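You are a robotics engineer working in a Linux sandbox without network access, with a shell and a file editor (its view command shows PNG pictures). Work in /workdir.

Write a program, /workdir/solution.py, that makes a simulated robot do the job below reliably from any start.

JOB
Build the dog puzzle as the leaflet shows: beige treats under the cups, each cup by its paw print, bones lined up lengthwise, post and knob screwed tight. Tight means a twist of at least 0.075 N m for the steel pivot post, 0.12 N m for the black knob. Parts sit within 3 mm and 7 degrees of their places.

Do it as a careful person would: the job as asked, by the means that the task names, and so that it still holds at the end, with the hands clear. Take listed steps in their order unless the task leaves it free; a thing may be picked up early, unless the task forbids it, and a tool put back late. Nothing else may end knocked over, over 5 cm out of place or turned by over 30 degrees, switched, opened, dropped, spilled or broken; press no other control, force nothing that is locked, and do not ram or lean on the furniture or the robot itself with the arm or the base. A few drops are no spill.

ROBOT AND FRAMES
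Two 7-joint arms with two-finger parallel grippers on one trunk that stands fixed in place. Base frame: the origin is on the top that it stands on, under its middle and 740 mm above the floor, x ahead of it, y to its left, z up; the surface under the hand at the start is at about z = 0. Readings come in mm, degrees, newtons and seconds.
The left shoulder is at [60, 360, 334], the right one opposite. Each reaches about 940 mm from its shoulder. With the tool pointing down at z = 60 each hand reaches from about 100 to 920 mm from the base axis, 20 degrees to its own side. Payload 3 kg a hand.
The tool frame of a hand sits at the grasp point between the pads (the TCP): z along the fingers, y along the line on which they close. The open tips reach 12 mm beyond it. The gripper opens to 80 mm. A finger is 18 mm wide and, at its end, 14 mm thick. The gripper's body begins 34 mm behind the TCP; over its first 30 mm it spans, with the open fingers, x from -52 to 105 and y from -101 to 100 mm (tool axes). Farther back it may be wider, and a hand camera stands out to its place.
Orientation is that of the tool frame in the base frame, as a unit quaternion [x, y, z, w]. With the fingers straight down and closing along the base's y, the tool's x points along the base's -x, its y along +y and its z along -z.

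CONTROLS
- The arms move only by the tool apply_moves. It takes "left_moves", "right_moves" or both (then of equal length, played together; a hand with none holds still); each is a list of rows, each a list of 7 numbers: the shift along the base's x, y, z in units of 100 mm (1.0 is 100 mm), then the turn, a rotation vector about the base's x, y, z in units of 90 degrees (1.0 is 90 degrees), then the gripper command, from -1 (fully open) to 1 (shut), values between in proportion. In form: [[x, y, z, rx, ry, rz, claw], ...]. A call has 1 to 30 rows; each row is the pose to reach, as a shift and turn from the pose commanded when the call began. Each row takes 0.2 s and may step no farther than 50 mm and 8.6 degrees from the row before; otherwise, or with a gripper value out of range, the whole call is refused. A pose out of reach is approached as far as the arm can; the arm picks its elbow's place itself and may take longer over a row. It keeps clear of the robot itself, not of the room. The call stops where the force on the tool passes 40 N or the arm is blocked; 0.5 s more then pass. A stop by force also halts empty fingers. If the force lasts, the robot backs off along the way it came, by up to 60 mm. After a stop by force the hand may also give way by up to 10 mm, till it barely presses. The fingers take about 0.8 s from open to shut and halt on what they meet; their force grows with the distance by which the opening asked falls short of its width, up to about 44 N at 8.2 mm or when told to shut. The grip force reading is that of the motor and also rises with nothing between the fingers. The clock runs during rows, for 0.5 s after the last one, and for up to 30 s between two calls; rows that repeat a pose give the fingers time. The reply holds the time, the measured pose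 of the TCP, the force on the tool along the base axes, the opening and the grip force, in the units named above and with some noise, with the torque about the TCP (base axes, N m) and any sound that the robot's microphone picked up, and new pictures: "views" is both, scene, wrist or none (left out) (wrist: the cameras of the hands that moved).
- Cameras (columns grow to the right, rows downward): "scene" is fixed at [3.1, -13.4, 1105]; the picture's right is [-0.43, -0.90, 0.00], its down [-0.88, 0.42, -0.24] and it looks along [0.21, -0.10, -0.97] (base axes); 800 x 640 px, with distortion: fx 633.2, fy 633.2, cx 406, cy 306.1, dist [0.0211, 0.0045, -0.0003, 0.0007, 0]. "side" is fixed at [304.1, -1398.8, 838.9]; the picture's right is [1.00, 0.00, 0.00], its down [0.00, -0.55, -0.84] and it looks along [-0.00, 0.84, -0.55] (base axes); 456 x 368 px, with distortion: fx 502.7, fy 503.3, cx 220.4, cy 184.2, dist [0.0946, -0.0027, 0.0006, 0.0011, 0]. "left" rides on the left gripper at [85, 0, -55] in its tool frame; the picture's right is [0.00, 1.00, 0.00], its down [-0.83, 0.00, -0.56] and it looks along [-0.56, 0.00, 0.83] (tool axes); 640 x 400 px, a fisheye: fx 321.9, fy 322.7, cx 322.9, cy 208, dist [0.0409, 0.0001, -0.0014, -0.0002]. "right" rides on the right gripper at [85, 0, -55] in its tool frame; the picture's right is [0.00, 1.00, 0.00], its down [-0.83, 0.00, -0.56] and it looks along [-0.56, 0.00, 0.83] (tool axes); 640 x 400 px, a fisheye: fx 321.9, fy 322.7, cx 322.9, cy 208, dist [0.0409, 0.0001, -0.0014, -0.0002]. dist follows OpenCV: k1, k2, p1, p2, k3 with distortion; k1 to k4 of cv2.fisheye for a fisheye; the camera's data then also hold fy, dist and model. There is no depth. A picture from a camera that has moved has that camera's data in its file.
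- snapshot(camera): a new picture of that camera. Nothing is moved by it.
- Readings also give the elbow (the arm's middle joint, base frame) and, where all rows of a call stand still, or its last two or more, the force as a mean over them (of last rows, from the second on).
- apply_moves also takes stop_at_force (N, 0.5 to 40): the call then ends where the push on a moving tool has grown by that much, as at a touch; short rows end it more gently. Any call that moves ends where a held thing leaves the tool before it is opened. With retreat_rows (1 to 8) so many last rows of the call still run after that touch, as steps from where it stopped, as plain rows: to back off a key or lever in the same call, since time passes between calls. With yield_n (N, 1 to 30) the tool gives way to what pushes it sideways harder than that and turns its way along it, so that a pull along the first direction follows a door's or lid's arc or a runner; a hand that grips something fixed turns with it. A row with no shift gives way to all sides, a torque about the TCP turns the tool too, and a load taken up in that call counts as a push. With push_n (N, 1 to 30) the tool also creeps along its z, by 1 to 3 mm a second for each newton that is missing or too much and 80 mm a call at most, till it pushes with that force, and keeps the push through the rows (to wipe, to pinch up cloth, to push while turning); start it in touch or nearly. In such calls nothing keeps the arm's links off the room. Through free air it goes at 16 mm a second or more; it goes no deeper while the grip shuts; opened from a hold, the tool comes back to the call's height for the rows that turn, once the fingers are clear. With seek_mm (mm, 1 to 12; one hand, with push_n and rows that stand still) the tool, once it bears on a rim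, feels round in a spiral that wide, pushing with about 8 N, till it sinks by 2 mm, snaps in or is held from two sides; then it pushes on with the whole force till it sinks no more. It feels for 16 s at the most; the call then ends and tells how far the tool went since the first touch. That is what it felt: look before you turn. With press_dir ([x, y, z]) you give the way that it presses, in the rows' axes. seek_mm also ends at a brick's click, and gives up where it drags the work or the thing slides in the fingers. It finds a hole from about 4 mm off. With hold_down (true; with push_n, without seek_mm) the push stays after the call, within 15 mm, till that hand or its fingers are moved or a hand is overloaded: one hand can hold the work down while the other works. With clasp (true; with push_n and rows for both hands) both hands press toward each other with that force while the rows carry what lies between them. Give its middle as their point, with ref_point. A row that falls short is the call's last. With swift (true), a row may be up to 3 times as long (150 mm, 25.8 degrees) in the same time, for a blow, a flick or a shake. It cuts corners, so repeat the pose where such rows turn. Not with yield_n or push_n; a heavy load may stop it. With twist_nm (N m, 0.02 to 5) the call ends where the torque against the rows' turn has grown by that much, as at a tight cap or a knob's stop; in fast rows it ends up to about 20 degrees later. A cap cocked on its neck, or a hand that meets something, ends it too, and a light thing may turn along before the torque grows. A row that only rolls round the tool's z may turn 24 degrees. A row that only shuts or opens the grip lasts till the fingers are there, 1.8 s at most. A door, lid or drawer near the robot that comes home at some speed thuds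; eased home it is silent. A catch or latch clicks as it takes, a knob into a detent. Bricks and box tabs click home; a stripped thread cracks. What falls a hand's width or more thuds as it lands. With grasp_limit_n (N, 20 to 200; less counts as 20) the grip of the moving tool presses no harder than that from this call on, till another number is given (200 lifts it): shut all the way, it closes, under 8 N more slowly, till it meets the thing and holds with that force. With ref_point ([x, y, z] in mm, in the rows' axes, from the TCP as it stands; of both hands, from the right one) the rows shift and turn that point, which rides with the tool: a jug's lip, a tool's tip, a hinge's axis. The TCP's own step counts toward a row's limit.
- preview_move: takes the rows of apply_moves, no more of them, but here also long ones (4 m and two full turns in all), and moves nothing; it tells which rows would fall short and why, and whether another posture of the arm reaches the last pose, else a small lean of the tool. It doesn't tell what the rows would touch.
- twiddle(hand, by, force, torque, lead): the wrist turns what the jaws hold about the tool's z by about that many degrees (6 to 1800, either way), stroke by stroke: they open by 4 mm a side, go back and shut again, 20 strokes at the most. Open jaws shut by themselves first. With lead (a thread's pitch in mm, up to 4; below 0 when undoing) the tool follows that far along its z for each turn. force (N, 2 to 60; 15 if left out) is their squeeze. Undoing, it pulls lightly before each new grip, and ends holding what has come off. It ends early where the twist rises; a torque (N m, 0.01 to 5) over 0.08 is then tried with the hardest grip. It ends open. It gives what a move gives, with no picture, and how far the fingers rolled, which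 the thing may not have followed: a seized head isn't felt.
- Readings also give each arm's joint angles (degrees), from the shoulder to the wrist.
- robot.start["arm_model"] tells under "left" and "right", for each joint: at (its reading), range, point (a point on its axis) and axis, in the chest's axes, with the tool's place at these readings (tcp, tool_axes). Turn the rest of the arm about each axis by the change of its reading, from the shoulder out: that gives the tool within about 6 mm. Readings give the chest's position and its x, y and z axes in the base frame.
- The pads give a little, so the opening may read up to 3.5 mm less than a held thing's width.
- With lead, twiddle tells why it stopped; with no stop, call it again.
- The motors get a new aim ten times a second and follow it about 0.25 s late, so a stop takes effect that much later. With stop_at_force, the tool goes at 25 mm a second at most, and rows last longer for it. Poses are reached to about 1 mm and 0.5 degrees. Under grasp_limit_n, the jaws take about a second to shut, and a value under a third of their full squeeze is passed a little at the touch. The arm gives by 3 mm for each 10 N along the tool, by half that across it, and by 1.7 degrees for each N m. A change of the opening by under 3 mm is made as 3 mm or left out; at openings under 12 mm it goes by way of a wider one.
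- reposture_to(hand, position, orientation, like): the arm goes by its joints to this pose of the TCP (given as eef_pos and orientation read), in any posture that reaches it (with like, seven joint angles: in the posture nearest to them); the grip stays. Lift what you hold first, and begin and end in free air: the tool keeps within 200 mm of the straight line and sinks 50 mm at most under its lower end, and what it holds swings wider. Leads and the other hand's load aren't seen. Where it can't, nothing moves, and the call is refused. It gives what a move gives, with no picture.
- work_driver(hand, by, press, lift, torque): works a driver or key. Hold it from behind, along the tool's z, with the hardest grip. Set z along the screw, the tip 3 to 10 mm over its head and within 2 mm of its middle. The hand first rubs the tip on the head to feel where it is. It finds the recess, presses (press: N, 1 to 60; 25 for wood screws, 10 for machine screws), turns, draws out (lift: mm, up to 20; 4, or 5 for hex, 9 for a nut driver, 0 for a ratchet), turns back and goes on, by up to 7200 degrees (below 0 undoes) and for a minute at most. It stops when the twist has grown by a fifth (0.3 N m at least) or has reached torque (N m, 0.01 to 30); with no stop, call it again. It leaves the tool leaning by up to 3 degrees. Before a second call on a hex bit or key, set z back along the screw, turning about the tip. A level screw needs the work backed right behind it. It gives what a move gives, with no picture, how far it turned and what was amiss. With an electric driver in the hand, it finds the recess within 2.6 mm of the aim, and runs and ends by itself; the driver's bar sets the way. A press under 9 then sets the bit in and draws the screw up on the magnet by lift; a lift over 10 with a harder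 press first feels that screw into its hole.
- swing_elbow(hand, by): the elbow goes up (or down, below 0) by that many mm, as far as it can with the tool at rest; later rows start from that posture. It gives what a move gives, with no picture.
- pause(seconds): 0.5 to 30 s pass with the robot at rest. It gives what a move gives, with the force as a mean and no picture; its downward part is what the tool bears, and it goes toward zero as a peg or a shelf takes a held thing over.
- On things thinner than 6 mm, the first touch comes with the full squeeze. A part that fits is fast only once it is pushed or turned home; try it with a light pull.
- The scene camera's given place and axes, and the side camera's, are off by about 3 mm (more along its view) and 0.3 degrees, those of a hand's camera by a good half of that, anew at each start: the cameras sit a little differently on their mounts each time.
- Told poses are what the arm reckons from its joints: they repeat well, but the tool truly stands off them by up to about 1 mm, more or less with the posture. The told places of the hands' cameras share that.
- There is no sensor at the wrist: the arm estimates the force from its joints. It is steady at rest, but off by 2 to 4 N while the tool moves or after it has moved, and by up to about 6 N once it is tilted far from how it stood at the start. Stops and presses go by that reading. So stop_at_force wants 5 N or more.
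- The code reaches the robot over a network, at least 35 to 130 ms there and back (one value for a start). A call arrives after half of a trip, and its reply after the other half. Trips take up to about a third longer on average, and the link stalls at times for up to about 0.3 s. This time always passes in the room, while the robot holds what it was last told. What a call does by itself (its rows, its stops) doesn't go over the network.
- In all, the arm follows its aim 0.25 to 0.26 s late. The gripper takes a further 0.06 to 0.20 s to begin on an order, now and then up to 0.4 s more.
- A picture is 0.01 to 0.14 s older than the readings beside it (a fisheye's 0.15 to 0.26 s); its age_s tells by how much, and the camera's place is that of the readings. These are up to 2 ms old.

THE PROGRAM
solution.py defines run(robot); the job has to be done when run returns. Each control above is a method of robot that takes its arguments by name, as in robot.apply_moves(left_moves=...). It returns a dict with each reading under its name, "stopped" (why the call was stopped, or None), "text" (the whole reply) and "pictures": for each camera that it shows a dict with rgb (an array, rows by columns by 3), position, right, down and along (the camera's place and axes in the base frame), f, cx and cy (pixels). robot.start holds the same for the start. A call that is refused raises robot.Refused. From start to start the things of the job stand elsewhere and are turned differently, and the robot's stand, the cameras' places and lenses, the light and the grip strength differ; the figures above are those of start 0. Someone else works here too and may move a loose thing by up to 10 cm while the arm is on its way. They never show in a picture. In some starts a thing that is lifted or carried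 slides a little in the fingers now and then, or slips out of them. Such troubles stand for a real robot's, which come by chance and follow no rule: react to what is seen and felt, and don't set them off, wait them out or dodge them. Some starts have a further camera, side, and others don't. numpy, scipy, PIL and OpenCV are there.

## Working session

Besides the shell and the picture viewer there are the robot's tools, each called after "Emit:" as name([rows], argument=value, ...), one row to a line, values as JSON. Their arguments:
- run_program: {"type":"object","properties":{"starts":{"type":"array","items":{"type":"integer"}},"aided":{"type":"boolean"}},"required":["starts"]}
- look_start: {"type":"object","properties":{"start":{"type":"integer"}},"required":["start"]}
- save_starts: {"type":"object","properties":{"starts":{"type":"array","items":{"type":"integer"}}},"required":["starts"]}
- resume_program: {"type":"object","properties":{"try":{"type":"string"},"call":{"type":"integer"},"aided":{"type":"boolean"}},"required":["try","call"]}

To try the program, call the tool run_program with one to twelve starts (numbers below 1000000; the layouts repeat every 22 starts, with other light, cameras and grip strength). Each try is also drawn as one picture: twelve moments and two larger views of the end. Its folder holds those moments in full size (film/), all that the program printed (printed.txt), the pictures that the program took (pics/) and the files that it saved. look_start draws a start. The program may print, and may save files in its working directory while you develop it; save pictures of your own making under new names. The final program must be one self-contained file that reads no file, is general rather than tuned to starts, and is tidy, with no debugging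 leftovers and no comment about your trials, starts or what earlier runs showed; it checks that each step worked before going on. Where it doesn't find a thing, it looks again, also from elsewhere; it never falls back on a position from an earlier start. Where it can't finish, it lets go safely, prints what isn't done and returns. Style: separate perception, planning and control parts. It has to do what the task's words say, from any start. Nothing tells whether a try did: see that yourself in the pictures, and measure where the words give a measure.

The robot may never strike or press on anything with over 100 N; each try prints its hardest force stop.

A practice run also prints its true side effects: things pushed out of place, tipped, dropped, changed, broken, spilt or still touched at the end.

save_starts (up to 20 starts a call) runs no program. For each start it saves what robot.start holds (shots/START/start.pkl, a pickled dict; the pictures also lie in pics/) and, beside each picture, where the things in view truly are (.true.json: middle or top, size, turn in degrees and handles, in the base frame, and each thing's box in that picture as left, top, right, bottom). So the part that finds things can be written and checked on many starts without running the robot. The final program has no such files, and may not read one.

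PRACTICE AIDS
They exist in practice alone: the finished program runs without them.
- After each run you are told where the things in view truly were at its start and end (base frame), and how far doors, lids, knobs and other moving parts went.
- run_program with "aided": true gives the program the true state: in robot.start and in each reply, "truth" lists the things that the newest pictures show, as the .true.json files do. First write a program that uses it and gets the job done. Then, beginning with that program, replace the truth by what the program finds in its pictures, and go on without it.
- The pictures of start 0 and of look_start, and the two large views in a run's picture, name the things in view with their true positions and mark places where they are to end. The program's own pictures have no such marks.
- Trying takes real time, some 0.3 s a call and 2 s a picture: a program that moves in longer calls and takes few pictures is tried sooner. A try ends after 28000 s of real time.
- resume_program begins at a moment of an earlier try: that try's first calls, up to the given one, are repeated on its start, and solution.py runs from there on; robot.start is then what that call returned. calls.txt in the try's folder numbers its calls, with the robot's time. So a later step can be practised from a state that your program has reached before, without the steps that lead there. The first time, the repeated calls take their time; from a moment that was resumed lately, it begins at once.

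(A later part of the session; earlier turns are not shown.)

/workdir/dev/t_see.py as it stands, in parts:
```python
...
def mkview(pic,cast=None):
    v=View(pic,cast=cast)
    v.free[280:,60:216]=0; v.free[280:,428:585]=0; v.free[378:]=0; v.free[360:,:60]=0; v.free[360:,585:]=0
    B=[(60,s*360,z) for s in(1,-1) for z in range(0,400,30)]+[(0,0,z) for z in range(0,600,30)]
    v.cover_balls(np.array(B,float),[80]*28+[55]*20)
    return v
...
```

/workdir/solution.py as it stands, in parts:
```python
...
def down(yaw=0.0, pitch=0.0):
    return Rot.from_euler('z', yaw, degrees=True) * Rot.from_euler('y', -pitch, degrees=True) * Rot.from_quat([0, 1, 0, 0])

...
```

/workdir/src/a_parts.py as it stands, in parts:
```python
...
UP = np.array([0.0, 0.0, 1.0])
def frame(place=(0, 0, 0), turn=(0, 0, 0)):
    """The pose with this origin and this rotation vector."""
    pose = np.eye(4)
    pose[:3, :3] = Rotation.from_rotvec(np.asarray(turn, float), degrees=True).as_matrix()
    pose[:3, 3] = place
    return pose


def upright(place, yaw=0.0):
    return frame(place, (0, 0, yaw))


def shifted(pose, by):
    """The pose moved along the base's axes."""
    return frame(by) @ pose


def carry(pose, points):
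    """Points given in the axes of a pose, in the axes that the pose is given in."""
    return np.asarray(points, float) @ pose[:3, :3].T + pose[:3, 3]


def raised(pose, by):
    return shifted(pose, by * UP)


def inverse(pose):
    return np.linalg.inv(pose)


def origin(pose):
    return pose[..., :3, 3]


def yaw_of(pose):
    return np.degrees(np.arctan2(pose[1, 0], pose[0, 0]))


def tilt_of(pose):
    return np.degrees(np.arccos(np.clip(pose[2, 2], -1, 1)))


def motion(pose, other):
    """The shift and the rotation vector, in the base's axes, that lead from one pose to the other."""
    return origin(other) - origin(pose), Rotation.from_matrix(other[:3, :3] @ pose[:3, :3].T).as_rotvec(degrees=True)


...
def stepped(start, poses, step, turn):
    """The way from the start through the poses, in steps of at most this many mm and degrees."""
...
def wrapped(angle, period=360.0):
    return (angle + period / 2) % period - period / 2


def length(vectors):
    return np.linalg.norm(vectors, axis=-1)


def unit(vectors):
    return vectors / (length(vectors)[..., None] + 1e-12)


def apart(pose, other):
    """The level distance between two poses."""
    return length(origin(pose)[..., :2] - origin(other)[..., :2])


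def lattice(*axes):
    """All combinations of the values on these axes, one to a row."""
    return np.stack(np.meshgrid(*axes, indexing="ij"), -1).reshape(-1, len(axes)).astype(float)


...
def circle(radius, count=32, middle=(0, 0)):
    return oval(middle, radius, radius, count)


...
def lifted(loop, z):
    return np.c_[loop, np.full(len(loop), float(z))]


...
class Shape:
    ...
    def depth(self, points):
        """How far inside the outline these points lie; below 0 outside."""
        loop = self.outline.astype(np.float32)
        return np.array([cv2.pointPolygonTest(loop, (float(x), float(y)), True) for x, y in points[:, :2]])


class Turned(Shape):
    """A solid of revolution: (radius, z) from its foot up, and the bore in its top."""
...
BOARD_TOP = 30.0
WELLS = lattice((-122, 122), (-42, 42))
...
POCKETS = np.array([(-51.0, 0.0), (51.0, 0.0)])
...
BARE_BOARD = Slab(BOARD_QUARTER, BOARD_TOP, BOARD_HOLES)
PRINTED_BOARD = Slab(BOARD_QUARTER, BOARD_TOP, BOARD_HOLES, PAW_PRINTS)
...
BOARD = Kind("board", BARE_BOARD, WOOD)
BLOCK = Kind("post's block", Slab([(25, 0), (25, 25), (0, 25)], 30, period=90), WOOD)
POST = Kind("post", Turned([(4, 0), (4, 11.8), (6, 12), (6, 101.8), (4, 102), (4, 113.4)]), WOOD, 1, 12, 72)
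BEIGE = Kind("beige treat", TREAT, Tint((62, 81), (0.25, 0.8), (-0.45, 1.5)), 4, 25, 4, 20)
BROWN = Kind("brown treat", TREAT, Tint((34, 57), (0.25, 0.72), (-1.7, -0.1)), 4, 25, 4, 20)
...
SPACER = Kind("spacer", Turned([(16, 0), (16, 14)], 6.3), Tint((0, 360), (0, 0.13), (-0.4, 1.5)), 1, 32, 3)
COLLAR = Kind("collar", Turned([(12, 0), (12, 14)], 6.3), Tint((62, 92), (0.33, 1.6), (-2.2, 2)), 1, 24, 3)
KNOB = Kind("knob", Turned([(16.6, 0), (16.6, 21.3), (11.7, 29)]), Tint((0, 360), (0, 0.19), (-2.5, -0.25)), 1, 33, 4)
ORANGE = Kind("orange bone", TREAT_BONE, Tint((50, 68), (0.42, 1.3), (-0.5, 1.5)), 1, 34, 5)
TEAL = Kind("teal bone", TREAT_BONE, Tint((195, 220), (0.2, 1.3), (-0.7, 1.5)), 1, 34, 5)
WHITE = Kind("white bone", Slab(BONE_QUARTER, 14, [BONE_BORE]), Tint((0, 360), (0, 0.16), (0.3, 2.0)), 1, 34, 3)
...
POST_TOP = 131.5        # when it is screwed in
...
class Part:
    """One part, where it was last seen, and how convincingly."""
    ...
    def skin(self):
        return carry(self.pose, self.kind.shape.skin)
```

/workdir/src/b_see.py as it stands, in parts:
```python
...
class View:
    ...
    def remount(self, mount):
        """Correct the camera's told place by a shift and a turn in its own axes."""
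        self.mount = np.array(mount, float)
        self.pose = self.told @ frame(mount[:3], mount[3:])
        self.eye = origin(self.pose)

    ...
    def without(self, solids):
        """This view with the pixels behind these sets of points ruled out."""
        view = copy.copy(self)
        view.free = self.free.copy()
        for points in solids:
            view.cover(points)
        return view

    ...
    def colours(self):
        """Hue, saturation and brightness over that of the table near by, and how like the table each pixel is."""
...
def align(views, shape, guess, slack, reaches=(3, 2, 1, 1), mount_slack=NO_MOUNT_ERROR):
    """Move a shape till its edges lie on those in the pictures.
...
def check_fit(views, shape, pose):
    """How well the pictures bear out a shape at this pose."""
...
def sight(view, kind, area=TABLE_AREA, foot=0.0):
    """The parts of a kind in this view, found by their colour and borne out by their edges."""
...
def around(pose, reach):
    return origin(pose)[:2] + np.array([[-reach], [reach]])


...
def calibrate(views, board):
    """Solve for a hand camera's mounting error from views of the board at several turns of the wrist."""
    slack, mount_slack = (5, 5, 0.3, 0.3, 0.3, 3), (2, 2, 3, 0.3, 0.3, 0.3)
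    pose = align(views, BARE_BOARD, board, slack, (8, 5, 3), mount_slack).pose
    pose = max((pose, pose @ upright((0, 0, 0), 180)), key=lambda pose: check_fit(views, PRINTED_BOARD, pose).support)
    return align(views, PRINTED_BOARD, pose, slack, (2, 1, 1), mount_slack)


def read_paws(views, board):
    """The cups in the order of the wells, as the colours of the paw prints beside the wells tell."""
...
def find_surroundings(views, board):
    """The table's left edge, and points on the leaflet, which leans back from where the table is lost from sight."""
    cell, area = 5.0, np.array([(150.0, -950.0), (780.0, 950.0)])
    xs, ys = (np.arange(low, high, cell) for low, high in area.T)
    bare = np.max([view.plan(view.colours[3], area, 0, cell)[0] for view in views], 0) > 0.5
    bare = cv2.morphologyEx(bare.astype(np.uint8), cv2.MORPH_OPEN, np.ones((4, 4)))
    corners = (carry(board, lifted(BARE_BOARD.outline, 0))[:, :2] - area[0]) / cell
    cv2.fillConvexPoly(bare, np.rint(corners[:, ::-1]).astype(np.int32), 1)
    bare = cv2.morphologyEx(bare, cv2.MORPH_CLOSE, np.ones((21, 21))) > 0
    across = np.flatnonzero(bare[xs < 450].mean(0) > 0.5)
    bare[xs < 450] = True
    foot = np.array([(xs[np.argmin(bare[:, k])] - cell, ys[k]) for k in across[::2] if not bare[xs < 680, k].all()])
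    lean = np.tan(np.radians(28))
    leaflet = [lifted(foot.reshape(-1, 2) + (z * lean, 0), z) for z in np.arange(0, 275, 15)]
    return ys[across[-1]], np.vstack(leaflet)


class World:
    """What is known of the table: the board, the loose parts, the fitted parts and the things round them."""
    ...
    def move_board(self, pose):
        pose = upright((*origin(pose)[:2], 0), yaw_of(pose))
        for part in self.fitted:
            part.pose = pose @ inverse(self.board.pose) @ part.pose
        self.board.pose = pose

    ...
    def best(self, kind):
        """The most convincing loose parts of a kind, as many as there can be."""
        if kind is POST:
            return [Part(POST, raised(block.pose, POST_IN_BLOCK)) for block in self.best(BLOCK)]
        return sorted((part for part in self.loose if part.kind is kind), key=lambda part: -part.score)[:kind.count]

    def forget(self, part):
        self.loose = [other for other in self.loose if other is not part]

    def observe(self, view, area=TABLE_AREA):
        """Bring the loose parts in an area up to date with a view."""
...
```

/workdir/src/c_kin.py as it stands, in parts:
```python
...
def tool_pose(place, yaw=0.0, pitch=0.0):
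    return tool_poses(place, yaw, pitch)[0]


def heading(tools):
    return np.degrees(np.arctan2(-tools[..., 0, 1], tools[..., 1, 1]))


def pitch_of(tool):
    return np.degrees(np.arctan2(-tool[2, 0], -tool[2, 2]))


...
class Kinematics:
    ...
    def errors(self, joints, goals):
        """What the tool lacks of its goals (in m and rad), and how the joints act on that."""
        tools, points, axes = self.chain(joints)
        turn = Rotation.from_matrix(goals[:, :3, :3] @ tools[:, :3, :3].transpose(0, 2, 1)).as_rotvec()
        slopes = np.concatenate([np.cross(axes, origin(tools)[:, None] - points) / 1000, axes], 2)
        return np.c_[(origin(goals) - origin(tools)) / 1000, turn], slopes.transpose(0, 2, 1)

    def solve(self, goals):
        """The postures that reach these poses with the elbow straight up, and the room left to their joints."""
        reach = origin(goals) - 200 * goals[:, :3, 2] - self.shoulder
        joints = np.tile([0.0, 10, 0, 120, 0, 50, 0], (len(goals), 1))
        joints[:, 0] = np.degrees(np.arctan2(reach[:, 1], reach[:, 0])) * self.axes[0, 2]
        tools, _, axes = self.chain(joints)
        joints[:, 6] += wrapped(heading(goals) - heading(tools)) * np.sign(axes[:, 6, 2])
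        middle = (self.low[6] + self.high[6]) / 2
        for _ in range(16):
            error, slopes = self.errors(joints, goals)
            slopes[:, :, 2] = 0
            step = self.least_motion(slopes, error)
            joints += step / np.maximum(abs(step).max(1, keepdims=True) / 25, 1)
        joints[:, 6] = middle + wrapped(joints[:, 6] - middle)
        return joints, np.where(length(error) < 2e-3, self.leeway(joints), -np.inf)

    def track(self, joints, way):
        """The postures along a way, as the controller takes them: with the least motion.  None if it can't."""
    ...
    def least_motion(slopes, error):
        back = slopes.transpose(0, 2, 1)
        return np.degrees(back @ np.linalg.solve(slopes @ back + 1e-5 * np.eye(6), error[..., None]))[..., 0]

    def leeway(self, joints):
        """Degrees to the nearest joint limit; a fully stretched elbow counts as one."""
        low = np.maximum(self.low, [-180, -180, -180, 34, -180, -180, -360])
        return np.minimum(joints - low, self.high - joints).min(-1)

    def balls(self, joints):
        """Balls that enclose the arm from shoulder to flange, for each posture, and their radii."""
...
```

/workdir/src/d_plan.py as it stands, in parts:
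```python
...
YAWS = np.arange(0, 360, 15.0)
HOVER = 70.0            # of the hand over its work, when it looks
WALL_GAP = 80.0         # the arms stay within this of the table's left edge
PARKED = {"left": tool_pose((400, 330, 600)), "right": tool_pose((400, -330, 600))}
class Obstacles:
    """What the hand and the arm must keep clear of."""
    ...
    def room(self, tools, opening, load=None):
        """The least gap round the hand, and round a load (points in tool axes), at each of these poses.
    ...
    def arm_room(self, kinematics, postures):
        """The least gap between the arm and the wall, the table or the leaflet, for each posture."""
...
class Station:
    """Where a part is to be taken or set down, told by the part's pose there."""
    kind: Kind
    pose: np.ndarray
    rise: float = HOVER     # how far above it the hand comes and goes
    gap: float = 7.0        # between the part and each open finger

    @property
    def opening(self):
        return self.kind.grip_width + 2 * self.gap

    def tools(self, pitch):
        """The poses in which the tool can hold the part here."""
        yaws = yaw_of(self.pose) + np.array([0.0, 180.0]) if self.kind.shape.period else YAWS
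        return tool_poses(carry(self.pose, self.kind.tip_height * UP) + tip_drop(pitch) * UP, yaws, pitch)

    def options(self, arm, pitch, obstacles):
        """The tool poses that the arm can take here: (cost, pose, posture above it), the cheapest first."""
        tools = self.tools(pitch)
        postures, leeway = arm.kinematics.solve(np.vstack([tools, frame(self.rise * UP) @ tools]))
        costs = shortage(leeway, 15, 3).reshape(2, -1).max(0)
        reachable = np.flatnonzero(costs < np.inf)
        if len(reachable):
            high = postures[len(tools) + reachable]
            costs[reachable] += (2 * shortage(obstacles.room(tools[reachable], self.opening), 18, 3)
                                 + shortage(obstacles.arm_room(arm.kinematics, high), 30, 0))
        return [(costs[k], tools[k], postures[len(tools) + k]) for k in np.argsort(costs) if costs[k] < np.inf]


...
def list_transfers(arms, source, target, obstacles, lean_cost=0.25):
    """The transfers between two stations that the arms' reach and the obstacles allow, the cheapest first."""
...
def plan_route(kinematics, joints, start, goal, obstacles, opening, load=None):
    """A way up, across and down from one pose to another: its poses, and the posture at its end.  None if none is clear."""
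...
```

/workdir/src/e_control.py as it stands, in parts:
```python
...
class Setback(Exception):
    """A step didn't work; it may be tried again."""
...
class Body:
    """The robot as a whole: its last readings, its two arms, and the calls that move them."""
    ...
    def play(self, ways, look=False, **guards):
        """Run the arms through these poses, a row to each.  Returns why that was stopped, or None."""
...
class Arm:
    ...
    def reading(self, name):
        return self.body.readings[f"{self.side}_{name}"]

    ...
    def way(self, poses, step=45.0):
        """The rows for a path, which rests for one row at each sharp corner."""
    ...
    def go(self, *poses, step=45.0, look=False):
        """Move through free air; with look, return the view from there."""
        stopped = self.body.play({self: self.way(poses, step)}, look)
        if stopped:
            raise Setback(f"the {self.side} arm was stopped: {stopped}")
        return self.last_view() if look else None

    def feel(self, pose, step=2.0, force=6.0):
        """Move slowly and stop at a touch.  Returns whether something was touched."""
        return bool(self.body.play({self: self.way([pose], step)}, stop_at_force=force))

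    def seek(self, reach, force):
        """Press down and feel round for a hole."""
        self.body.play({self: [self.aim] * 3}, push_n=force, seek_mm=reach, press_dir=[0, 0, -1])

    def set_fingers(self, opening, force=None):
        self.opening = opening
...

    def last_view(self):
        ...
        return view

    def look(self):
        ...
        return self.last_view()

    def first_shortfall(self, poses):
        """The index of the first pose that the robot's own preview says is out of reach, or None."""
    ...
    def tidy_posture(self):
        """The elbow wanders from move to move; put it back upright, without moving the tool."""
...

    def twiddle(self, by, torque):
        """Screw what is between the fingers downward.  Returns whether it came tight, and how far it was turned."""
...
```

```bash
cd /workdir && python3 - <<'E'
s=open('src/d_plan.py').read()
s=s.replace("HOVER = 70.0 ","HOVER = 75.0 ")
s=s.replace("    rise: float = HOVER     # how far above it the hand comes and goes\n","")
s=s.replace("frame(self.rise * UP) @ tools","raised(tools, HOVER)")
s+='''def staging_stations(kind, source, world, arms, obstacles):
    """Free places on the table where one arm can set a part down for either arm to take up, the handiest first."""
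    spots = lattice(np.arange(170, 520, 25), origin(world.board.pose)[1] + np.arange(-450, 451, 25))
    low = obstacles.points[obstacles.points[:, 2] < 110, :2]
    stations = []
    for yaw in (0, 45, 90, 135) if kind.shape.period else (0,):
        outline = carry(upright((0, 0, 0), yaw), lifted(kind.shape.outline[::6], 0))[:, :2]
        for spot in spots:
            near = low[abs(low - spot).max(1) < kind.shape.radius + 45]
            gap = length(near[:, None] - spot - np.vstack([outline, (0, 0)])).min(initial=45)
            if gap > 25 and BARE_BOARD.depth(carry(inverse(world.board.pose), [(*spot, 0)]))[0] < 0:
                strain = sum(((length(spot - arm.kinematics.shoulder[:2]) - 520) / 120) ** 2 for arm in arms)
                cost = strain + (45 - gap) / 5 + length(spot - origin(source.pose)[:2]) / 300
                stations.append((cost, Station(kind, upright((*spot, 0), yaw))))
    return [station for _, station in sorted(stations, key=lambda pair: pair[0])]


'''
open('src/d_plan.py','w').write(s)
E
cat > src/f_job.py <<'E'
# =============================================================================
# The job
# =============================================================================

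POST_SHAFT = Turned([(6, 30), (6, 101.8), (4, 102), (4, 113.4)])     # what shows of it above its block
POST_END = Turned([(4, 0), (4, 11.8), (6, 12), (6, 70)])             # what shows of it below the fingers
LOWEST_OVER_POST = POST_TOP - 46        # for the finger tips, before the palm meets the post


@dataclass
class Seat:
    """A place in the puzzle.  Its heights are those of the part's foot over the table."""
    kind: Kind
    base: Part          # the board, or the bone with the pocket
    spot: tuple         # in the base's axes
    entry: float        # where the part could first touch something
    release: float      # where it is let go
    rest: float         # where it comes to lie

    def pose(self, z, base_pose=None):
        base_pose = self.base.pose if base_pose is None else base_pose
        lift = z - self.base.pose[2, 3]
        top = self.base.kind.shape.height
        return upright(carry(base_pose, (*self.spot, top)) + (lift - top) * UP, yaw_of(base_pose))

    @property
    def station(self):
        return Station(self.kind, self.pose(self.release), 4.0)


class Builder:
    """Finds the parts and fits them, one after the other."""

    def __init__(self, robot):
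        self.body = Body(robot)
        self.arms = self.body.arms
        self.world, self.cups = None, None

    # --- Looking over the table ----------------------------------------------

    def look_from(self, places, pitch=-34):
        """Both hands' views from these places high over the table, where the cameras point straight down."""
        stopped = self.body.play({arm: arm.way([tool_pose(place, 0, pitch)]) for arm, place in zip(self.arms, places)}, True)
        if stopped:
            raise Setback(f"the arms were stopped: {stopped}")
        return [arm.last_view() for arm in self.arms]

    def survey(self):
        self.body.play({arm: arm.way([shifted(arm.aim, (-20, 0, max(0, 420 - arm.aim[2, 3])))]) for arm in self.arms})
        views = self.look_from([(400, 230, 420), (400, -230, 420)]) + self.look_from([(530, 310, 400), (530, -300, 400)])
        board = max((part for view in views for part in sight(view, BOARD)), key=lambda part: part.score).pose
        self.world = World(board, *find_surroundings(views, board))
        self.body.play({arm: arm.way([PARKED[arm.side]]) for arm in self.arms})
        close_views = []
        for k, arm in enumerate(self.arms):
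            close_views += self.calibrate_camera(arm)
            for view in views[k::2]:
                view.remount(arm.mount)
        self.cups = read_paws(close_views, self.world.board.pose)
        for view in views:
            self.world.observe(view)

    def calibrate_camera(self, arm):
        """Look at the board with the wrist at three turns; that tells how the camera truly sits."""
        shoulder = arm.kinematics.shoulder[:2]
        outward = origin(self.world.board.pose)[:2] - shoulder
        place = shoulder + unit(outward) * np.clip(length(outward), 350, 700)
        bearing = np.degrees(np.arctan2(outward[1], outward[0])) + (45 if arm.side == "right" else -45)
        views = [self.travel(arm, tool_pose((*place, 230), bearing + turn), look=True) for turn in (-110, 0, 110)]
        fit = calibrate(views, self.world.board.pose)
        note("calib", arm.side, views[0].mount, fit.support, origin(fit.pose), yaw_of(fit.pose))
        arm.mount = views[0].mount
        self.world.move_board(fit.pose)
        return views

    # --- Getting about -------------------------------------------------------

    def obstacles(self, *ignoring):
        return Obstacles(self.world, self.body.stand, ignoring)

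    def travel(self, arm, goal, look=False, load=None):
        """Bring a hand to a pose, with the other arm out of the way."""
        self.make_way(arm)
        plan = plan_route(arm.kinematics, arm.joints, arm.aim, goal, self.obstacles(), arm.opening, load)
        if plan is None:
            raise Setback(f"the {arm.side} arm has no clear way")
        return arm.go(*plan[0], look=look)

    def make_way(self, arm):
        for other in self.arms:
            if other is not arm and not other.parked:
                self.park(other)

    def park(self, arm):
        plan = plan_route(arm.kinematics, arm.joints, arm.aim, PARKED[arm.side], self.obstacles(), arm.opening)
        if plan is None:
            raise Setback(f"the {arm.side} arm has no clear way to its rest")
        arm.go(*plan[0])
        arm.tidy_posture()

    def freshen(self, arm):
        """If the elbow has wandered far, go up into free air and set it upright."""
        (neat,), (leeway,) = arm.kinematics.solve(arm.aim[None])
        if not arm.parked and abs(neat - arm.joints).max() > 35:
            place = (430, np.clip(arm.aim[1, 3], -150, 150), 340)
            self.travel(arm, tool_pose(place, -90 if arm.side == "left" else 90))
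            arm.tidy_posture()

    def approved(self, transfers, source, target):
        """The first of these transfers that has clear ways and that the robot's own preview finds in reach."""
        obstacles, rejected = self.obstacles(source), []
        for transfer in transfers:
            arm, grasp, release = transfer.arm, transfer.grasp, transfer.release
            if len(rejected) > 40:
                break
            if any(owner is arm and np.allclose(pose, end) for owner, pose in rejected for end in (grasp, release)):
                continue
            there = plan_route(arm.kinematics, arm.joints, arm.aim, raised(grasp, HOVER), self.obstacles(), source.opening)
            if there is None:
                note("no way there", arm.side, heading(grasp), pitch_of(grasp))
                rejected.append((arm, grasp))
                continue
            load = carry(inverse(grasp) @ source.pose, source.kind.shape.skin)
            on = plan_route(arm.kinematics, there[1], raised(grasp, HOVER), raised(release, HOVER), obstacles,
                            source.kind.grip_width, load)
            if on is None:
                note("no way on", arm.side, heading(grasp), pitch_of(grasp), heading(release))
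                rejected.append((None, release))
                continue
            self.make_way(arm)
            first_leg = [*there[0], grasp, raised(grasp, HOVER)]
            row = arm.first_shortfall([*first_leg, *on[0], release])
            if row is None:
                return transfer
            note("preview", arm.side, heading(grasp), pitch_of(grasp), heading(release), row, len(first_leg))
            rejected.append((arm, grasp if row < len(first_leg) else release))
        return None

    def plan(self, part, target):
        """A transfer of the part to its target or, failing that, to a better place to take it from."""
        source, obstacles = Station(part.kind, part.pose), self.obstacles(part)
        lean_cost = 0.6 if part.kind in (POST, KNOB) else 0.25
        direct = list_transfers(self.arms, source, target, obstacles, lean_cost)
        transfer = self.approved(direct, source, target)
        if transfer:
            return transfer, target
        if part.kind is not POST:
            for station in staging_stations(part.kind, source, self.world, self.arms, obstacles)[:60:4]:
                if list_transfers(self.arms, station, target, obstacles, lean_cost):
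                    transfer = self.approved(list_transfers(self.arms, source, station, obstacles), source, station)
                    if transfer:
                        return transfer, station
        raise Setback(f"no arm can take the {part.kind.name} where it lies")

    # --- Taking a part -------------------------------------------------------

    def nearest(self, kind, pose):
        parts = self.world.best(kind)
        if not parts:
            raise Setback(f"no {kind.name} is in sight")
        return min(parts, key=lambda part: apart(part.pose, pose))

    def approach(self, kind, target):
        """Bring a hand over a part of this kind, till a close look finds it where it was expected."""
        part = self.nearest(kind, target.pose)
        for _ in range(6):
            for arm in self.arms:
                self.freshen(arm)
            transfer, station = self.plan(part, target)
            arm, source = transfer.arm, Station(kind, part.pose)
            note("plan", kind.name, origin(part.pose), arm.side, transfer.cost, heading(transfer.grasp), pitch_of(transfer.grasp),
                 heading(transfer.release), "direct" if station is target else origin(station.pose))
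            arm.opening = source.opening
            view = self.travel(arm, raised(transfer.grasp, HOVER), look=True)
            self.world.observe(view, around(part.pose, 130))
            expected, part = part, self.nearest(kind, part.pose)
            grasp = self.regrasp(transfer.grasp, expected.pose, part)
            note("seen", origin(part.pose), part.score, apart(part.pose, expected.pose))
            if apart(part.pose, expected.pose) < 8 and self.obstacles(part).room([grasp], source.opening)[0] > 2:
                transfer.grasp = grasp
                return transfer, station, part, view
        raise Setback(f"the {kind.name} doesn't stay put")

    @staticmethod
    def regrasp(grasp, old_pose, part):
        """The same grasp on the part where it is now."""
        turn = wrapped(yaw_of(part.pose) - yaw_of(old_pose), 180) if part.kind.shape.period else 0
        middle = carry(part.pose, part.kind.tip_height * UP + 12 * UP)
        return tool_pose((*middle[:2], grasp[2, 3]), heading(grasp) + turn, pitch_of(grasp))

    def measure_post(self, arm, post, view):
        """The post leans in its block; a second view from the side tells how."""
        above = arm.aim
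        side = max((shifted(above, way * 70 * above[:3, 1] + 10 * UP) for way in (-1, 1)),
                   key=lambda pose: min(arm.kinematics.solve(pose[None])[1][0], self.obstacles().room([pose], arm.opening)[0]))
        views = [view, arm.go(side, look=True)]
        arm.go(above)
        guesses = [post.pose @ frame(turn=(*lean, 0)) for lean in ((0, 0), *circle(2.0, 6))]
        fit = max((align(views, POST_SHAFT, guess, (1, 1, 0.5, 2, 2, 0)) for guess in guesses), key=lambda fit: fit.support)
        note("post", origin(fit.pose), tilt_of(fit.pose), carry(fit.pose, (0, 0, 84)), fit.support)
        return Part(POST, fit.pose)

    def take(self, arm, part, grasp, view):
        """Grip the part and lift it.  Returns its pose in the tool's axes."""
        kind, seen = part.kind, part
        if kind is POST:
            seen = self.measure_post(arm, part, view)
            grasp = self.regrasp(grasp, part.pose, seen)
        arm.go(raised(grasp, kind.shape.height - kind.tip_height + 8), step=25)
        if self.body.play({arm: arm.way([grasp], 4)}, look=kind is not POST, stop_at_force=8):
            raise Setback(f"the fingers met something on their way down to the {kind.name}")
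        if kind is not POST:
            fit = align([view, arm.last_view()], kind.shape, part.pose, (3, 3, 1, 0, 0, 3 if kind.shape.period else 0))
            last = check_fit([arm.last_view()], kind.shape, fit.pose)
            note("bottom", origin(fit.pose), fit.support, last.support, last.shown, carry(inverse(arm.pose), origin(fit.pose)))
            seen = Part(kind, fit.pose)
        hold = self.centred(kind, inverse(arm.pose) @ seen.pose)
        arm.set_fingers(0, kind.grip_force)
        note("grip", arm.width, arm.reading("finger_force"))
        if abs(arm.width - kind.grip_width + 1.5) > 3.5:
            raise Setback(f"the fingers missed the {kind.name}")
        self.world.forget(part)
        self.world.post_in_block &= kind is not POST
        arm.go(raised(arm.aim, 30), step=10)
        arm.go(raised(arm.aim, HOVER - 30), step=25)
        return hold

    @staticmethod
    def centred(kind, hold):
        """Where a part ends up between the pads once they have closed on it, with its x square to them."""
        axis = unit(hold[:3, 2] * (1, 0, 1))
        middle = carry(hold, (kind.tip_height + 12) * UP) * (1, 0, 1)
        centred = frame(middle - (kind.tip_height + 12) * axis)
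        centred[:3, :3] = np.stack([np.cross((0, 1, 0), axis), (0, 1, 0), axis], 1)
        return centred

    # --- Setting a part down -------------------------------------------------

    def bring(self, arm, kind, hold, release):
        """Carry the held part over its place and look.  Returns the view without the part, and how it is held now."""
        view = self.travel(arm, raised(release, HOVER), look=True, load=carry(hold, kind.shape.skin))
        shape = POST_END if kind is POST else kind.shape
        middle = frame((kind.tip_height + 12) * UP)
        fit = align([view], shape, arm.pose @ hold, (0.6, 0.3, 2.5, 0.3, 1.0, 0.5 if shape.period else 0))
        change = inverse(arm.pose @ hold) @ fit.pose
        note("held", origin(change), motion(np.eye(4), change)[1], fit.support, fit.shown, arm.width)
        if fit.support > 0.4:
            hold = inverse(arm.pose) @ fit.pose
        return view.without([carry(arm.pose @ hold, kind.shape.skin)]), hold

    def locate(self, view, base):
        """Measure the board, or a bone on it, in a close view."""
        others = [part.skin for part in self.world.parts() if part is not base and part.skin[:, 2].max() > base.skin[:, 2].max()]
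        shape = PRINTED_BOARD if base.kind is BOARD else base.kind.shape
        fit = align([view.without(others)], shape, base.pose, (3, 3, 1, 0.2, 0.2, 1.5), (5, 3, 2, 1, 1))
        note("base", base.kind.name, origin(fit.pose) - origin(base.pose), yaw_of(fit.pose) - yaw_of(base.pose), fit.support, fit.shown)
        if fit.support < 0.4:
            raise Setback(f"the {base.kind.name} isn't where it was")
        return fit.pose

    def lower(self, arm, seat, hold, release, base_pose):
        """Lower the held part into its seat, feeling for the way in where it is caught."""
        def tool_at(z):
            pose = seat.pose(z, base_pose)
            turn = heading(release) - heading(pose @ inverse(hold))
            return pose @ upright((0, 0, 0), 180 * np.round(turn / 180) if seat.kind.shape.period else turn) @ inverse(hold)

        bottom = tool_at(seat.release)
        arm.go(tool_at(seat.entry + 7), step=20)
        by_touch = seat.release <= seat.rest or seat.kind in (POST, KNOB)
        for _ in range(4):
            left = arm.pose[2, 3] - bottom[2, 3]
            touched = arm.feel(raised(arm.aim, -left - 3 * by_touch), 2.5)
            left = arm.pose[2, 3] - bottom[2, 3]
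            note("lower", touched, left, origin(arm.pose) - origin(bottom), arm.reading("wrist_force"))
            if left < 3.5:
                return
            arm.seek(4, 8)
            note("seek", origin(arm.pose) - origin(bottom), self.body.readings["stopped"])
        raise Setback(f"the {seat.kind.name} doesn't go in")

    def let_go(self, arm, kind, look=True):
        arm.set_fingers(kind.grip_width + 10)
        arm.go(raised(arm.aim, 30), step=12)
        return arm.go(raised(arm.aim, HOVER - 30), step=25, look=look)

    def screw(self, arm, seat, base_pose, torque):
        """Screw the part that stands started in its thread down tight."""
        kind = seat.kind
        if abs(pitch_of(arm.aim)) > 4:
            self.let_go(arm, kind, False)
            raise Setback("regrip")
        arm.set_fingers(kind.grip_width + 8)
        arm.go(tool_pose((*origin(seat.pose(0, base_pose))[:2], arm.aim[2, 3]), heading(arm.aim)), step=5)
        for _ in range(8):
            tight = arm.twiddle(720, torque)
            r = self.body.readings
            note("twiddle", tight, r.get("fingers rolled"), r["stopped"], origin(arm.pose), heading(arm.pose))
            if tight:
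                return
        raise Setback(f"the {kind.name} doesn't come tight")

    def fit(self, seat):
        kind = seat.kind
        while True:
            target = seat.station
            transfer, station, part, view = self.approach(kind, target)
            arm = transfer.arm
            hold = self.take(arm, part, transfer.grasp, view)
            view, hold = self.bring(arm, kind, hold, transfer.release)
            if station is target:
                break
            arm.go(raised(transfer.release, 8), step=20)
            arm.feel(raised(transfer.release, -2))
            self.world.loose.append(Part(kind, station.pose))
            self.world.observe(self.let_go(arm, kind), around(station.pose, 60))
        base_pose = self.locate(view, seat.base)
        if seat.base is self.world.board:
            self.world.move_board(base_pose)
        self.lower(arm, seat, hold, transfer.release, base_pose)
        if kind in (POST, KNOB):
            self.screw(arm, seat, base_pose, 0.14 if kind is POST else 0.2)
        part = Part(kind, seat.pose(seat.rest))
        self.world.fitted.append(part)
        view = self.let_go(arm, kind)
        fit = align([view], kind.shape, seat.pose(seat.rest, base_pose), (2, 2, 2, 0, 0, 4 if kind.shape.period else 0))
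        note("rest", kind.name, origin(fit.pose) - origin(seat.pose(seat.rest, base_pose)), yaw_of(fit.pose) - yaw_of(base_pose), fit.support, fit.shown)
        if kind.shape.period:
            part.pose = upright(origin(part.pose), yaw_of(fit.pose))
        return part

    # --- The leaflet's steps -------------------------------------------------

    def build(self):
        self.survey()
        board = self.world.board

        def over_post(kind, rest):
            return Seat(kind, board, (0, 0), POST_TOP, max(rest, LOWEST_OVER_POST - kind.tip_height), rest)

        def fill(bone):
            top = bone.pose[2, 3] + bone.kind.shape.height
            for pocket in POCKETS:
                self.fit(Seat(BROWN, bone, pocket, top, top + 1.5 - BROWN.tip_height, top - 17))

        for well in WELLS:
            self.fit(Seat(BEIGE, board, well, BOARD_TOP, BOARD_TOP + 1.5 - BEIGE.tip_height, 7))
        for well, cup in zip(WELLS, self.cups):
            self.fit(Seat(cup, board, well, BOARD_TOP, 23, 23))
        self.fit(Seat(POST, board, (0, 0), BOARD_TOP, 21.8, 18.1))
        self.fit(over_post(SPACER, 30))
        fill(self.fit(over_post(ORANGE, 44)))
        fill(self.fit(over_post(TEAL, 65)))
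        self.fit(over_post(WHITE, 86))
        self.fit(over_post(COLLAR, 101))
        self.fit(Seat(KNOB, board, (0, 0), POST_TOP, 123.5, 120))
        for arm in self.arms:
            self.park(arm)


def run(robot):
    Builder(robot).build()
E
cat > dev/harness.py <<'E'


# ---------------- dev harness (not part of the final program) ----------------
import pickle as _pickle, time as _time, traceback as _tb
_LOG = []; _REC = []; _STATE = {'n': 0, 't': 0}
def _fmt(v):
    if isinstance(v, (np.ndarray, list, tuple)):
        try: return '[' + ' '.join(f'{float(x):.1f}' for x in np.ravel(v)) + ']'
        except Exception: return str(v)
    if isinstance(v, (float, np.floating)): return f'{v:.2f}'
    return str(v)
def note(*a):
    _LOG.append(f"#{_STATE['n']} t{_STATE['t']:.0f} " + ' '.join(_fmt(v) for v in a))
class _Rec:
    def __init__(s, r): s._r = r; s.start = r.start; s.Refused = r.Refused; _REC.append(('start', None, s._slim(r.start)))
    def _slim(s, rep):
        d = dict(rep); d['pictures'] = {c: {k: v for k, v in p.items() if k != 'rgb'} for c, p in (rep.get('pictures') or {}).items()}
        return d
    def __getattr__(s, name):
        f = getattr(s._r, name)
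        def g(**kw):
            _STATE['n'] += 1
            try: rep = f(**kw)
            except s.Refused as e:
                _REC.append((name, kw, str(e))); note('REFUSED', name, str(e)[:200]); raise
            _STATE['t'] = rep.get('time_s', _STATE['t']); _REC.append((name, kw, s._slim(rep)))
            if name == 'preview_move' and 'every row' not in rep['text']: note('   pv:', rep['text'][:230])
            if name == 'apply_moves' and rep.get('stopped') and 'stop_at_force' not in kw: note('   stopped:', rep['stopped'])
            return rep
        return g
_run = run
def run(robot):
    t0 = _time.time(); c0 = _time.process_time()
    import builtins
    def _print(*a): note('PRINT', *a); builtins.print(*a)
    globals()['print'] = _print
    try: _run(_Rec(robot))
    except Exception:
        note('CRASH', _tb.format_exc()); builtins.print('CRASH', _tb.format_exc()[-400:])
    note('END real', _time.time() - t0, 'cpu', _time.process_time() - c0)
    open('log.txt', 'w').write('\n'.join(_LOG) + '\n'); _pickle.dump(_REC, open('rec.pkl', 'wb'))
E
cat > mk.sh <<'E'
#!/bin/sh
cd /workdir && cat src/a_parts.py src/b_see.py src/c_kin.py src/d_plan.py src/e_control.py src/f_job.py > tmp/core.py && cat tmp/core.py dev/harness.py > solution.py && python3 -c "import solution" && wc -l tmp/core.py
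E
chmod +x mk.sh && ./mk.sh && cat > tmp/t1.py <<'E'
import sys,glob,time,pickle; sys.path.insert(0,'dev'); sys.path.insert(0,'.')
from t_see import mkview,load
from solution import *
np.set_printoptions(precision=1,suppress=True,linewidth=190)
for R in sorted(glob.glob('runs/009_start*'))[:12]:
    ds=[load(R,n) for n in 'Al Ar'.split()]; vs=[mkview(d['pic']) for d in ds]
    t=time.time(); b=max((p for v in vs for p in sight(v,BOARD)),key=lambda p:p.score)
    le,leaf=find_surroundings(vs,b.pose); f=leaf[leaf[:,2]==0]
    print(R[-2:],origin(b.pose),round(b.score,2),le,le-origin(b.pose)[1],f.min(0),f.max(0),np.median(f[:,0]),time.time()-t)
st=pickle.load(open('shots/21/start.pkl','rb'))
class Rb: start=st; Refused=KeyError
B=Builder(Rb); B.world=World(b.pose,le,leaf); t=time.time()
for v in vs: B.world.observe(v)
print(time.time()-t,[(p.kind.name,origin(p.pose)[:2].round().tolist(),round(float(p.score),2)) for p in B.world.loose])
for p in B.world.loose:
    if p.kind is BLOCK: continue
    t=time.time(); tg=Station(p.kind,raised(b.pose,82),4)
    T=list_transfers(B.arms,Station(p.kind,p.pose),tg,B.obstacles(p))
    t1=time.time()
    if T:
        a=T[0].arm; q=a.kinematics.solve(PARKED[a.side][None])[0][0]
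        r=plan_route(a.kinematics,q,PARKED[a.side],raised(T[0].grasp,HOVER),B.obstacles(),40)
    print(p.kind.name,len(T),T and (T[0].arm.side,round(T[0].cost,1),round(heading(T[0].grasp)),round(pitch_of(T[0].grasp)),r and (len(r[0]),r[1])),round(t1-t,2),round(time.time()-t1,2))
E
python3 tmp/t1.py
```

```text
1494 tmp/core.py
22 [ 318.8 -229.8    0. ] 0.88 450.0 679.7825096197338 [ 465. -865.    0.] [670. 445.   0.] 610.0 0.45633935928344727
24 [ 280.3 -245.8    0. ] 0.89 450.0 695.8208828809953 [ 470. -800.    0.] [660. 450.   0.] 640.0 0.3948636054992676
26 [257.8 177.5   0. ] 0.91 835.0 657.4885482556655 [ 475. -440.    0.] [670. 800.   0.] 555.0 0.4981672763824463
28 [ 282.3 -226.2    0. ] 0.92 450.0 676.1589497837865 [ 475. -815.    0.] [670. 345.   0.] 635.0 0.37271690368652344
30 [ 259.6 -221.     0. ] 0.94 450.0 670.9835760486401 [ 480. -800.    0.] [655. 340.   0.] 640.0 0.349928617477417
31 [281.6 185.9   0. ] 0.87 845.0 659.087183913053 [ 475. -420.    0.] [670. 800.   0.] 540.0 0.5421915054321289
32 [305.2  -6.8   0. ] 0.74 650.0 656.8015986355567 [ 475. -660.    0.] [650. 650.   0.] 537.5 0.41855359077453613
33 [ 298.6 -209.     0. ] 0.91 450.0 659.0205048171672 [ 475. -825.    0.] [670. 335.   0.] 635.0 0.35931825637817383
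34 [303.5 188.6   0. ] 0.87 850.0 661.354826538969 [ 470. -335.    0.] [670. 815.   0.] 530.0 0.4408566951751709
38 [ 264.  -210.5    0. ] 0.88 450.0 660.4565232540793 [ 480. -860.    0.] [650. 340.   0.] 640.0 0.4681377410888672
40 [276.8  81.8   0. ] 0.94 745.0 663.2032164685418 [ 470. -565.    0.] [665. 745.   0.] 550.0 0.5463056564331055
43 [ 299.2 -210.2    0. ] 0.73 450.0 660.1798950896942 [ 465. -810.    0.] [670. 450.   0.] 640.0 0.538733720779419
4.295356273651123 [('brown treat', [437.0, 12.0], 0.73), ("post's block", [440.0, -331.0], 0.26), ('teal bone', [276.0, -514.0], 0.85), ('orange bone', [132.0, -534.0], 0.83), ('beige treat', [118.0, -51.0], 0.82), ('brown treat', [424.0, 104.0], 0.75), ('brown treat', [314.0, 120.0], 0.75), ('beige treat', [241.0, 52.0], 0.72), ('beige treat', [370.0, -7.0], 0.69), ('beige treat', [221.0, 98.0], 0.68), ('red cup', [362.0, 225.0], 0.61), ('blue cup', [277.0, 199.0], 0.57), ('white bone', [447.0, -529.0], 0.5)]
brown treat 63 ('left', np.float64(0.1), -15, 0, (2, array([ 19.4,  20.7,  21.6, 134.2, -16.4,  27.4,  39.4]))) 0.09 0.03
teal bone 3 ('right', np.float64(13.3), -107, -38, (4, array([-18.5,  -1.9, -32.2, 164.6,  42. ,  48.4,  19.9]))) 0.1 0.03
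orange bone 0 [] 0.07 0.0
beige treat 132 ('left', np.float64(6.0), 105, 8, None) 0.71 0.63
brown treat 66 ('left', np.float64(0.1), -15, 0, (2, array([ 14.6,  12.1,  18.7, 147.6, -10.7,  21.3,  27.8]))) 0.09 0.03
brown treat 261 ('left', np.float64(3.5), 60, 0, None) 0.45 0.33
beige treat 180 ('left', np.float64(1.5), -30, 0, None) 0.26 0.35
beige treat 54 ('left', np.float64(0.8), -75, 0, (3, array([ 31.6,  16.1,  16.7, 140.9, -11.3,  24.1, -17. ]))) 0.08 0.04
beige treat 423 ('left', np.float64(5.1), -60, -16, (3, array([ 26.8,  -1.5,  32.2, 162. ,   0.8,  35.2,  -1.8]))) 0.61 0.03
red cup 387 ('left', np.float64(3.7), -15, -8, (2, array([ 13. ,  -7.1,  11.6, 163.5,   5.2,  31.5,   4.8]))) 0.41 0.03
blue cup 324 ('right', np.float64(6.4), 90, -24, (4, array([ 45.5,  41.5,  31.1,  93.5, -27.3,  76.2,  -3. ]))) 0.46 0.04
white bone 2 ('right', np.float64(10.6), 179, -38, None) 0.13 0.42
```

```bash
cd /workdir && python3 - <<'E'
s=open('src/b_see.py').read()
s=s.replace('''    bare = np.max([view.plan(view.colours[3], area, 0, cell)[0] for view in views], 0) > 0.5
''','''    table, seen = np.max([view.plan(view.colours[3], area, 0, cell) for view in views], 0)
    bare = (table > 0.5) | (seen == 0) & (xs > 450)[:, None]
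''')
open('src/b_see.py','w').write(s)
E
./mk.sh; cat > tmp/t2.py <<'E'
import sys,glob,time,pickle; sys.path.insert(0,'dev'); sys.path.insert(0,'.')
from solution import *
np.set_printoptions(precision=0,suppress=True,linewidth=190)
st=pickle.load(open('shots/21/start.pkl','rb'))
class Rb: start=st; Refused=KeyError
B=Builder(Rb); B.world=World(upright((303,-211,0),-100),450,np.zeros((0,3)))
a=B.arms[0]; k=a.kinematics; q=k.solve(PARKED['left'][None])[0][0]; print(q)
O=B.obstacles()
for g in (tool_pose((241,52,260),-30),tool_pose((118,-51,260),105,8),tool_pose((300,-211,260),0)):
    way=stepped(PARKED['left'],[g,raised(g,-170)],60,20); P=k.track(q,stepped(PARKED['left'],[g,raised(g,-170)],30,10))
    if P is None: print('fail'); continue
    m,r=k.balls(P); print(O.arm_room(k,P)[::2],(m[...,1]+r).argmax(1)[::2]); print(P[::5])
E
python3 tmp/t2.py
```

```text
1495 tmp/core.py
[  5. -33.   0. 111.   0. 102.   5.]
fail
fail
[70. 70. 70. 67. 63. 63. 66. 70. 70. 70. 70. 70. 70. 70. 70.] [0 0 0 5 5 5 5 0 0 0 0 0 0 0 0]
[[  5. -33.   0. 111.   0. 102.   5.]
 [  9. -37.  11. 124.   7.  92.  18.]
 [ 12. -32.  24. 130.  13.  80.  31.]
 [ 13. -17.  39. 127.  11.  66.  47.]
 [ 16.  11.  50. 115. -10.  58.  72.]
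 [ 28.  31.  43. 110. -27.  50.  85.]]
```

```bash
cd /workdir && cat >> tmp/t2.py <<'E'
for g in (tool_pose((241,52,260),-30),):
    j=q[None].copy()
    for pose in stepped(PARKED['left'],[g,raised(g,-170)],30,10):
        for _ in range(2):
            e,s=k.errors(j,pose[None]); j=j+k.least_motion(s,e)
        print(origin(pose),j[0],round(length(e[0]),4),k.leeway(j))
E
python3 tmp/t2.py | tail -24
```

```text
 [ 16.  11.  50. 115. -10.  58.  72.]
 [ 28.  31.  43. 110. -27.  50.  85.]]
[390. 313. 579.] [  6. -36.   1. 116.   1. 100.   5.] 0.0018 [58.]
[380. 295. 558.] [  7. -38.   3. 121.   2.  97.   6.] 0.0018 [53.]
[370. 278. 536.] [  8. -41.   4. 126.   3.  95.   6.] 0.0019 [48.]
[360. 260. 515.] [  9. -43.   6. 130.   4.  93.   6.] 0.0019 [44.]
[350. 243. 494.] [ 11. -44.   7. 134.   5.  90.   7.] 0.002 [40.]
[340. 226. 472.] [ 12. -46.   9. 138.   6.  88.   7.] 0.002 [36.]
[330. 208. 451.] [ 14. -47.  11. 141.   8.  85.   7.] 0.0021 [33.]
[320. 191. 430.] [ 15. -47.  13. 144.   9.  82.   8.] 0.0021 [30.]
[311. 174. 409.] [ 17. -47.  15. 147.  11.  79.   8.] 0.002 [27.]
[301. 156. 388.] [ 19. -47.  17. 150.  13.  76.   9.] 0.002 [24.]
[291. 139. 366.] [ 21. -46.  19. 152.  15.  73.   9.] 0.0019 [22.]
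[281. 122. 345.] [ 22. -45.  22. 154.  16.  70.  10.] 0.0017 [20.]
[271. 104. 324.] [ 24. -43.  24. 156.  18.  66.  11.] 0.0016 [18.]
[261.  87. 302.] [ 26. -40.  27. 157.  20.  62.  11.] 0.0015 [17.]
[251.  69. 281.] [ 27. -37.  30. 157.  21.  58.  12.] 0.0017 [17.]
[241.  52. 260.] [ 28. -33.  33. 158.  22.  53.  13.] 0.0023 [16.]
[241.  52. 232.] [ 27. -29.  35. 160.  23.  47.  13.] 0.0016 [14.]
[241.  52. 203.] [ 26. -25.  37. 161.  23.  41.  13.] 0.002 [13.]
[241.  52. 175.] [ 25. -20.  39. 163.  22.  35.  14.] 0.0035 [11.]
[241.  52. 147.] [ 22. -13.  42. 163.  19.  28.  16.] 0.0068 [11.]
[241.  52. 118.] [ 18.  -6.  45. 164.  12.  21.  21.] 0.0139 [10.]
[241.  52.  90.] [ 12.   2.  45. 164.  -7.  15.  35.] 0.0302 [10.]
```

```bash
cd /workdir && python3 - <<'E'
s=open('src/c_kin.py').read()
s=s.replace('''            for _ in range(2):
                error, slopes = self.errors(joints, pose[None])
                joints = joints + self.least_motion(slopes, error)
            if length(error[0]) > 0.02 or''','''            for _ in range(5):
                error, slopes = self.errors(joints, pose[None])
                joints = joints + self.least_motion(slopes, error)
                if length(error[0]) < 0.01:
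                    break
            if length(error[0]) > 0.01 or''')
s=s.replace('''            step = self.least_motion(slopes, error)
            joints += step / np.maximum(abs(step).max(1, keepdims=True) / 25, 1)
''','''            joints += self.least_motion(slopes, error)
''')
s=s.replace('''        return np.degrees(back @ np.linalg.solve(slopes @ back + 1e-5 * np.eye(6), error[..., None]))[..., 0]
''','''        step = np.degrees(back @ np.linalg.solve(slopes @ back + 1e-5 * np.eye(6), error[..., None]))[..., 0]
        return step / np.maximum(abs(step).max(1, keepdims=True) / 25, 1)
''')
s=s.replace('''        """Degrees to the nearest joint limit; a fully stretched elbow counts as one."""''','''        """Degrees to the nearest joint limit or singular posture: the elbow stretched, or four axes upright at once."""''')
s=s.replace('''        return np.minimum(joints - low, self.high - joints).min(-1)''','''        return np.minimum(np.minimum(joints - low, self.high - joints).min(-1), length(joints[..., [1, 5]]) / 1.5)''')
open('src/c_kin.py','w').write(s)
E
./mk.sh; python3 tmp/t1.py | tail -12
```

```text
1497 tmp/core.py
22 [ 318.8 -229.8    0. ] 0.88 450.0 679.7825096197338 [ 535. -525.    0.] [ 555. -345.    0.] 535.0 0.5249059200286865
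24 [ 280.3 -245.8    0. ] 0.89 450.0 695.8208828809953 [ 550. -530.    0.] [ 575. -340.    0.] 550.0 0.47449803352355957Traceback (most recent call last):
  File "/workdir/tmp/t1.py", line 9, in <module>
    print(R[-2:],origin(b.pose),round(b.score,2),le,le-origin(b.pose)[1],f.min(0),f.max(0),np.median(f[:,0]),time.time()-t)
                                                                         ~~~~~^^^
    return umr_minimum(a, axis, None, out, keepdims, initial, where)
ValueError: zero-size array to reduction operation minimum which has no identity
```

Emit:
run_program(starts=[10], aided=true)

```text
start 10: the program ran to its end; ended at 215 s after 293 calls; force stops 0; side effects: none; picture: runs/011_start10/film.png
truly, at the start (base frame, mm): puzzle board middle [305.0, -10.0, 15.0], turned -90.0 degrees; beige dog treat middle [201.0, 206.0, 8.0], turned -42.0 degrees; red hiding cup middle [332.0, 444.0, 26.0], turned -38.0 degrees; beige dog treat middle [215.0, 321.0, 8.0], turned 99.0 degrees; blue hiding cup middle [88.0, 210.0, 26.0], turned 8.0 degrees; beige dog treat middle [325.0, 244.0, 8.0], turned -16.0 degrees; yellow hiding cup middle [588.0, 141.0, 26.0], turned -73.0 degrees; beige dog treat middle [302.0, 360.0, 8.0], turned -121.0 degrees; green hiding cup middle [402.0, 318.0, 26.0], turned -161.0 degrees; orange treat bone middle [192.0, -226.0, 11.0], turned -175.0 degrees; brown dog treat middle [403.0, 208.0, 8.0], turned 80.0 degrees; brown dog treat middle [330.0, 292.0, 8.0], turned 160.0 degrees; teal treat bone middle [281.0, -347.0, 11.0], turned 166.0 degrees; brown dog treat middle [501.0, 189.0, 8.0], turned 121.0 degrees; brown dog treat middle [576.0, 216.0, 8.0], turned 162.0 degrees; white cover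 bone middle [440.0, -314.0, 8.0], turned -106.0 degrees
truly, at the end (base frame, mm): puzzle board middle [305.0, -10.0, 15.0], turned -90.0 degrees; beige dog treat middle [265.0, 113.0, 22.0], turned -56.0 degrees; red hiding cup middle [263.0, 112.0, 49.0], turned -8.0 degrees; beige dog treat middle [263.0, -132.0, 22.0], turned -169.0 degrees; blue hiding cup middle [88.0, 210.0, 26.0], turned 8.0 degrees; beige dog treat middle [349.0, 114.0, 22.0], turned -32.0 degrees; yellow hiding cup middle [588.0, 141.0, 26.0], turned -73.0 degrees; beige dog treat middle [347.0, -133.0, 22.0], turned -166.0 degrees; green hiding cup middle [402.0, 318.0, 26.0], turned -161.0 degrees; orange treat bone middle [192.0, -226.0, 11.0], turned -175.0 degrees; brown dog treat middle [403.0, 208.0, 8.0], turned 80.0 degrees; brown dog treat middle [330.0, 292.0, 8.0], turned 160.0 degrees; teal treat bone middle [281.0, -347.0, 11.0], turned 166.0 degrees; brown dog treat middle [501.0, 189.0, 8.0], turned 121.0 degrees; brown dog treat middle [576.0, 216.0, 8.0], turned 162.0 degrees; white cover bone middle [440.0, -314.0, 8.0], turned -106.0 degrees
CRASH ach(kind, target)
                                    ~~~~~~~~~~~~~^^^^^^^^^^^^^^
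  File "solution.py", line 1304, in approach
    transfer, station = self.plan(part, target)
                        ~~~~~~~~~^^^^^^^^^^^^^^
  File "solution.py", line 1288, in plan
    raise Setback(f"no arm can take the {part.kind.name} where it lies")
<run_path>.Setback: no arm can take the blue cup where it lies
```

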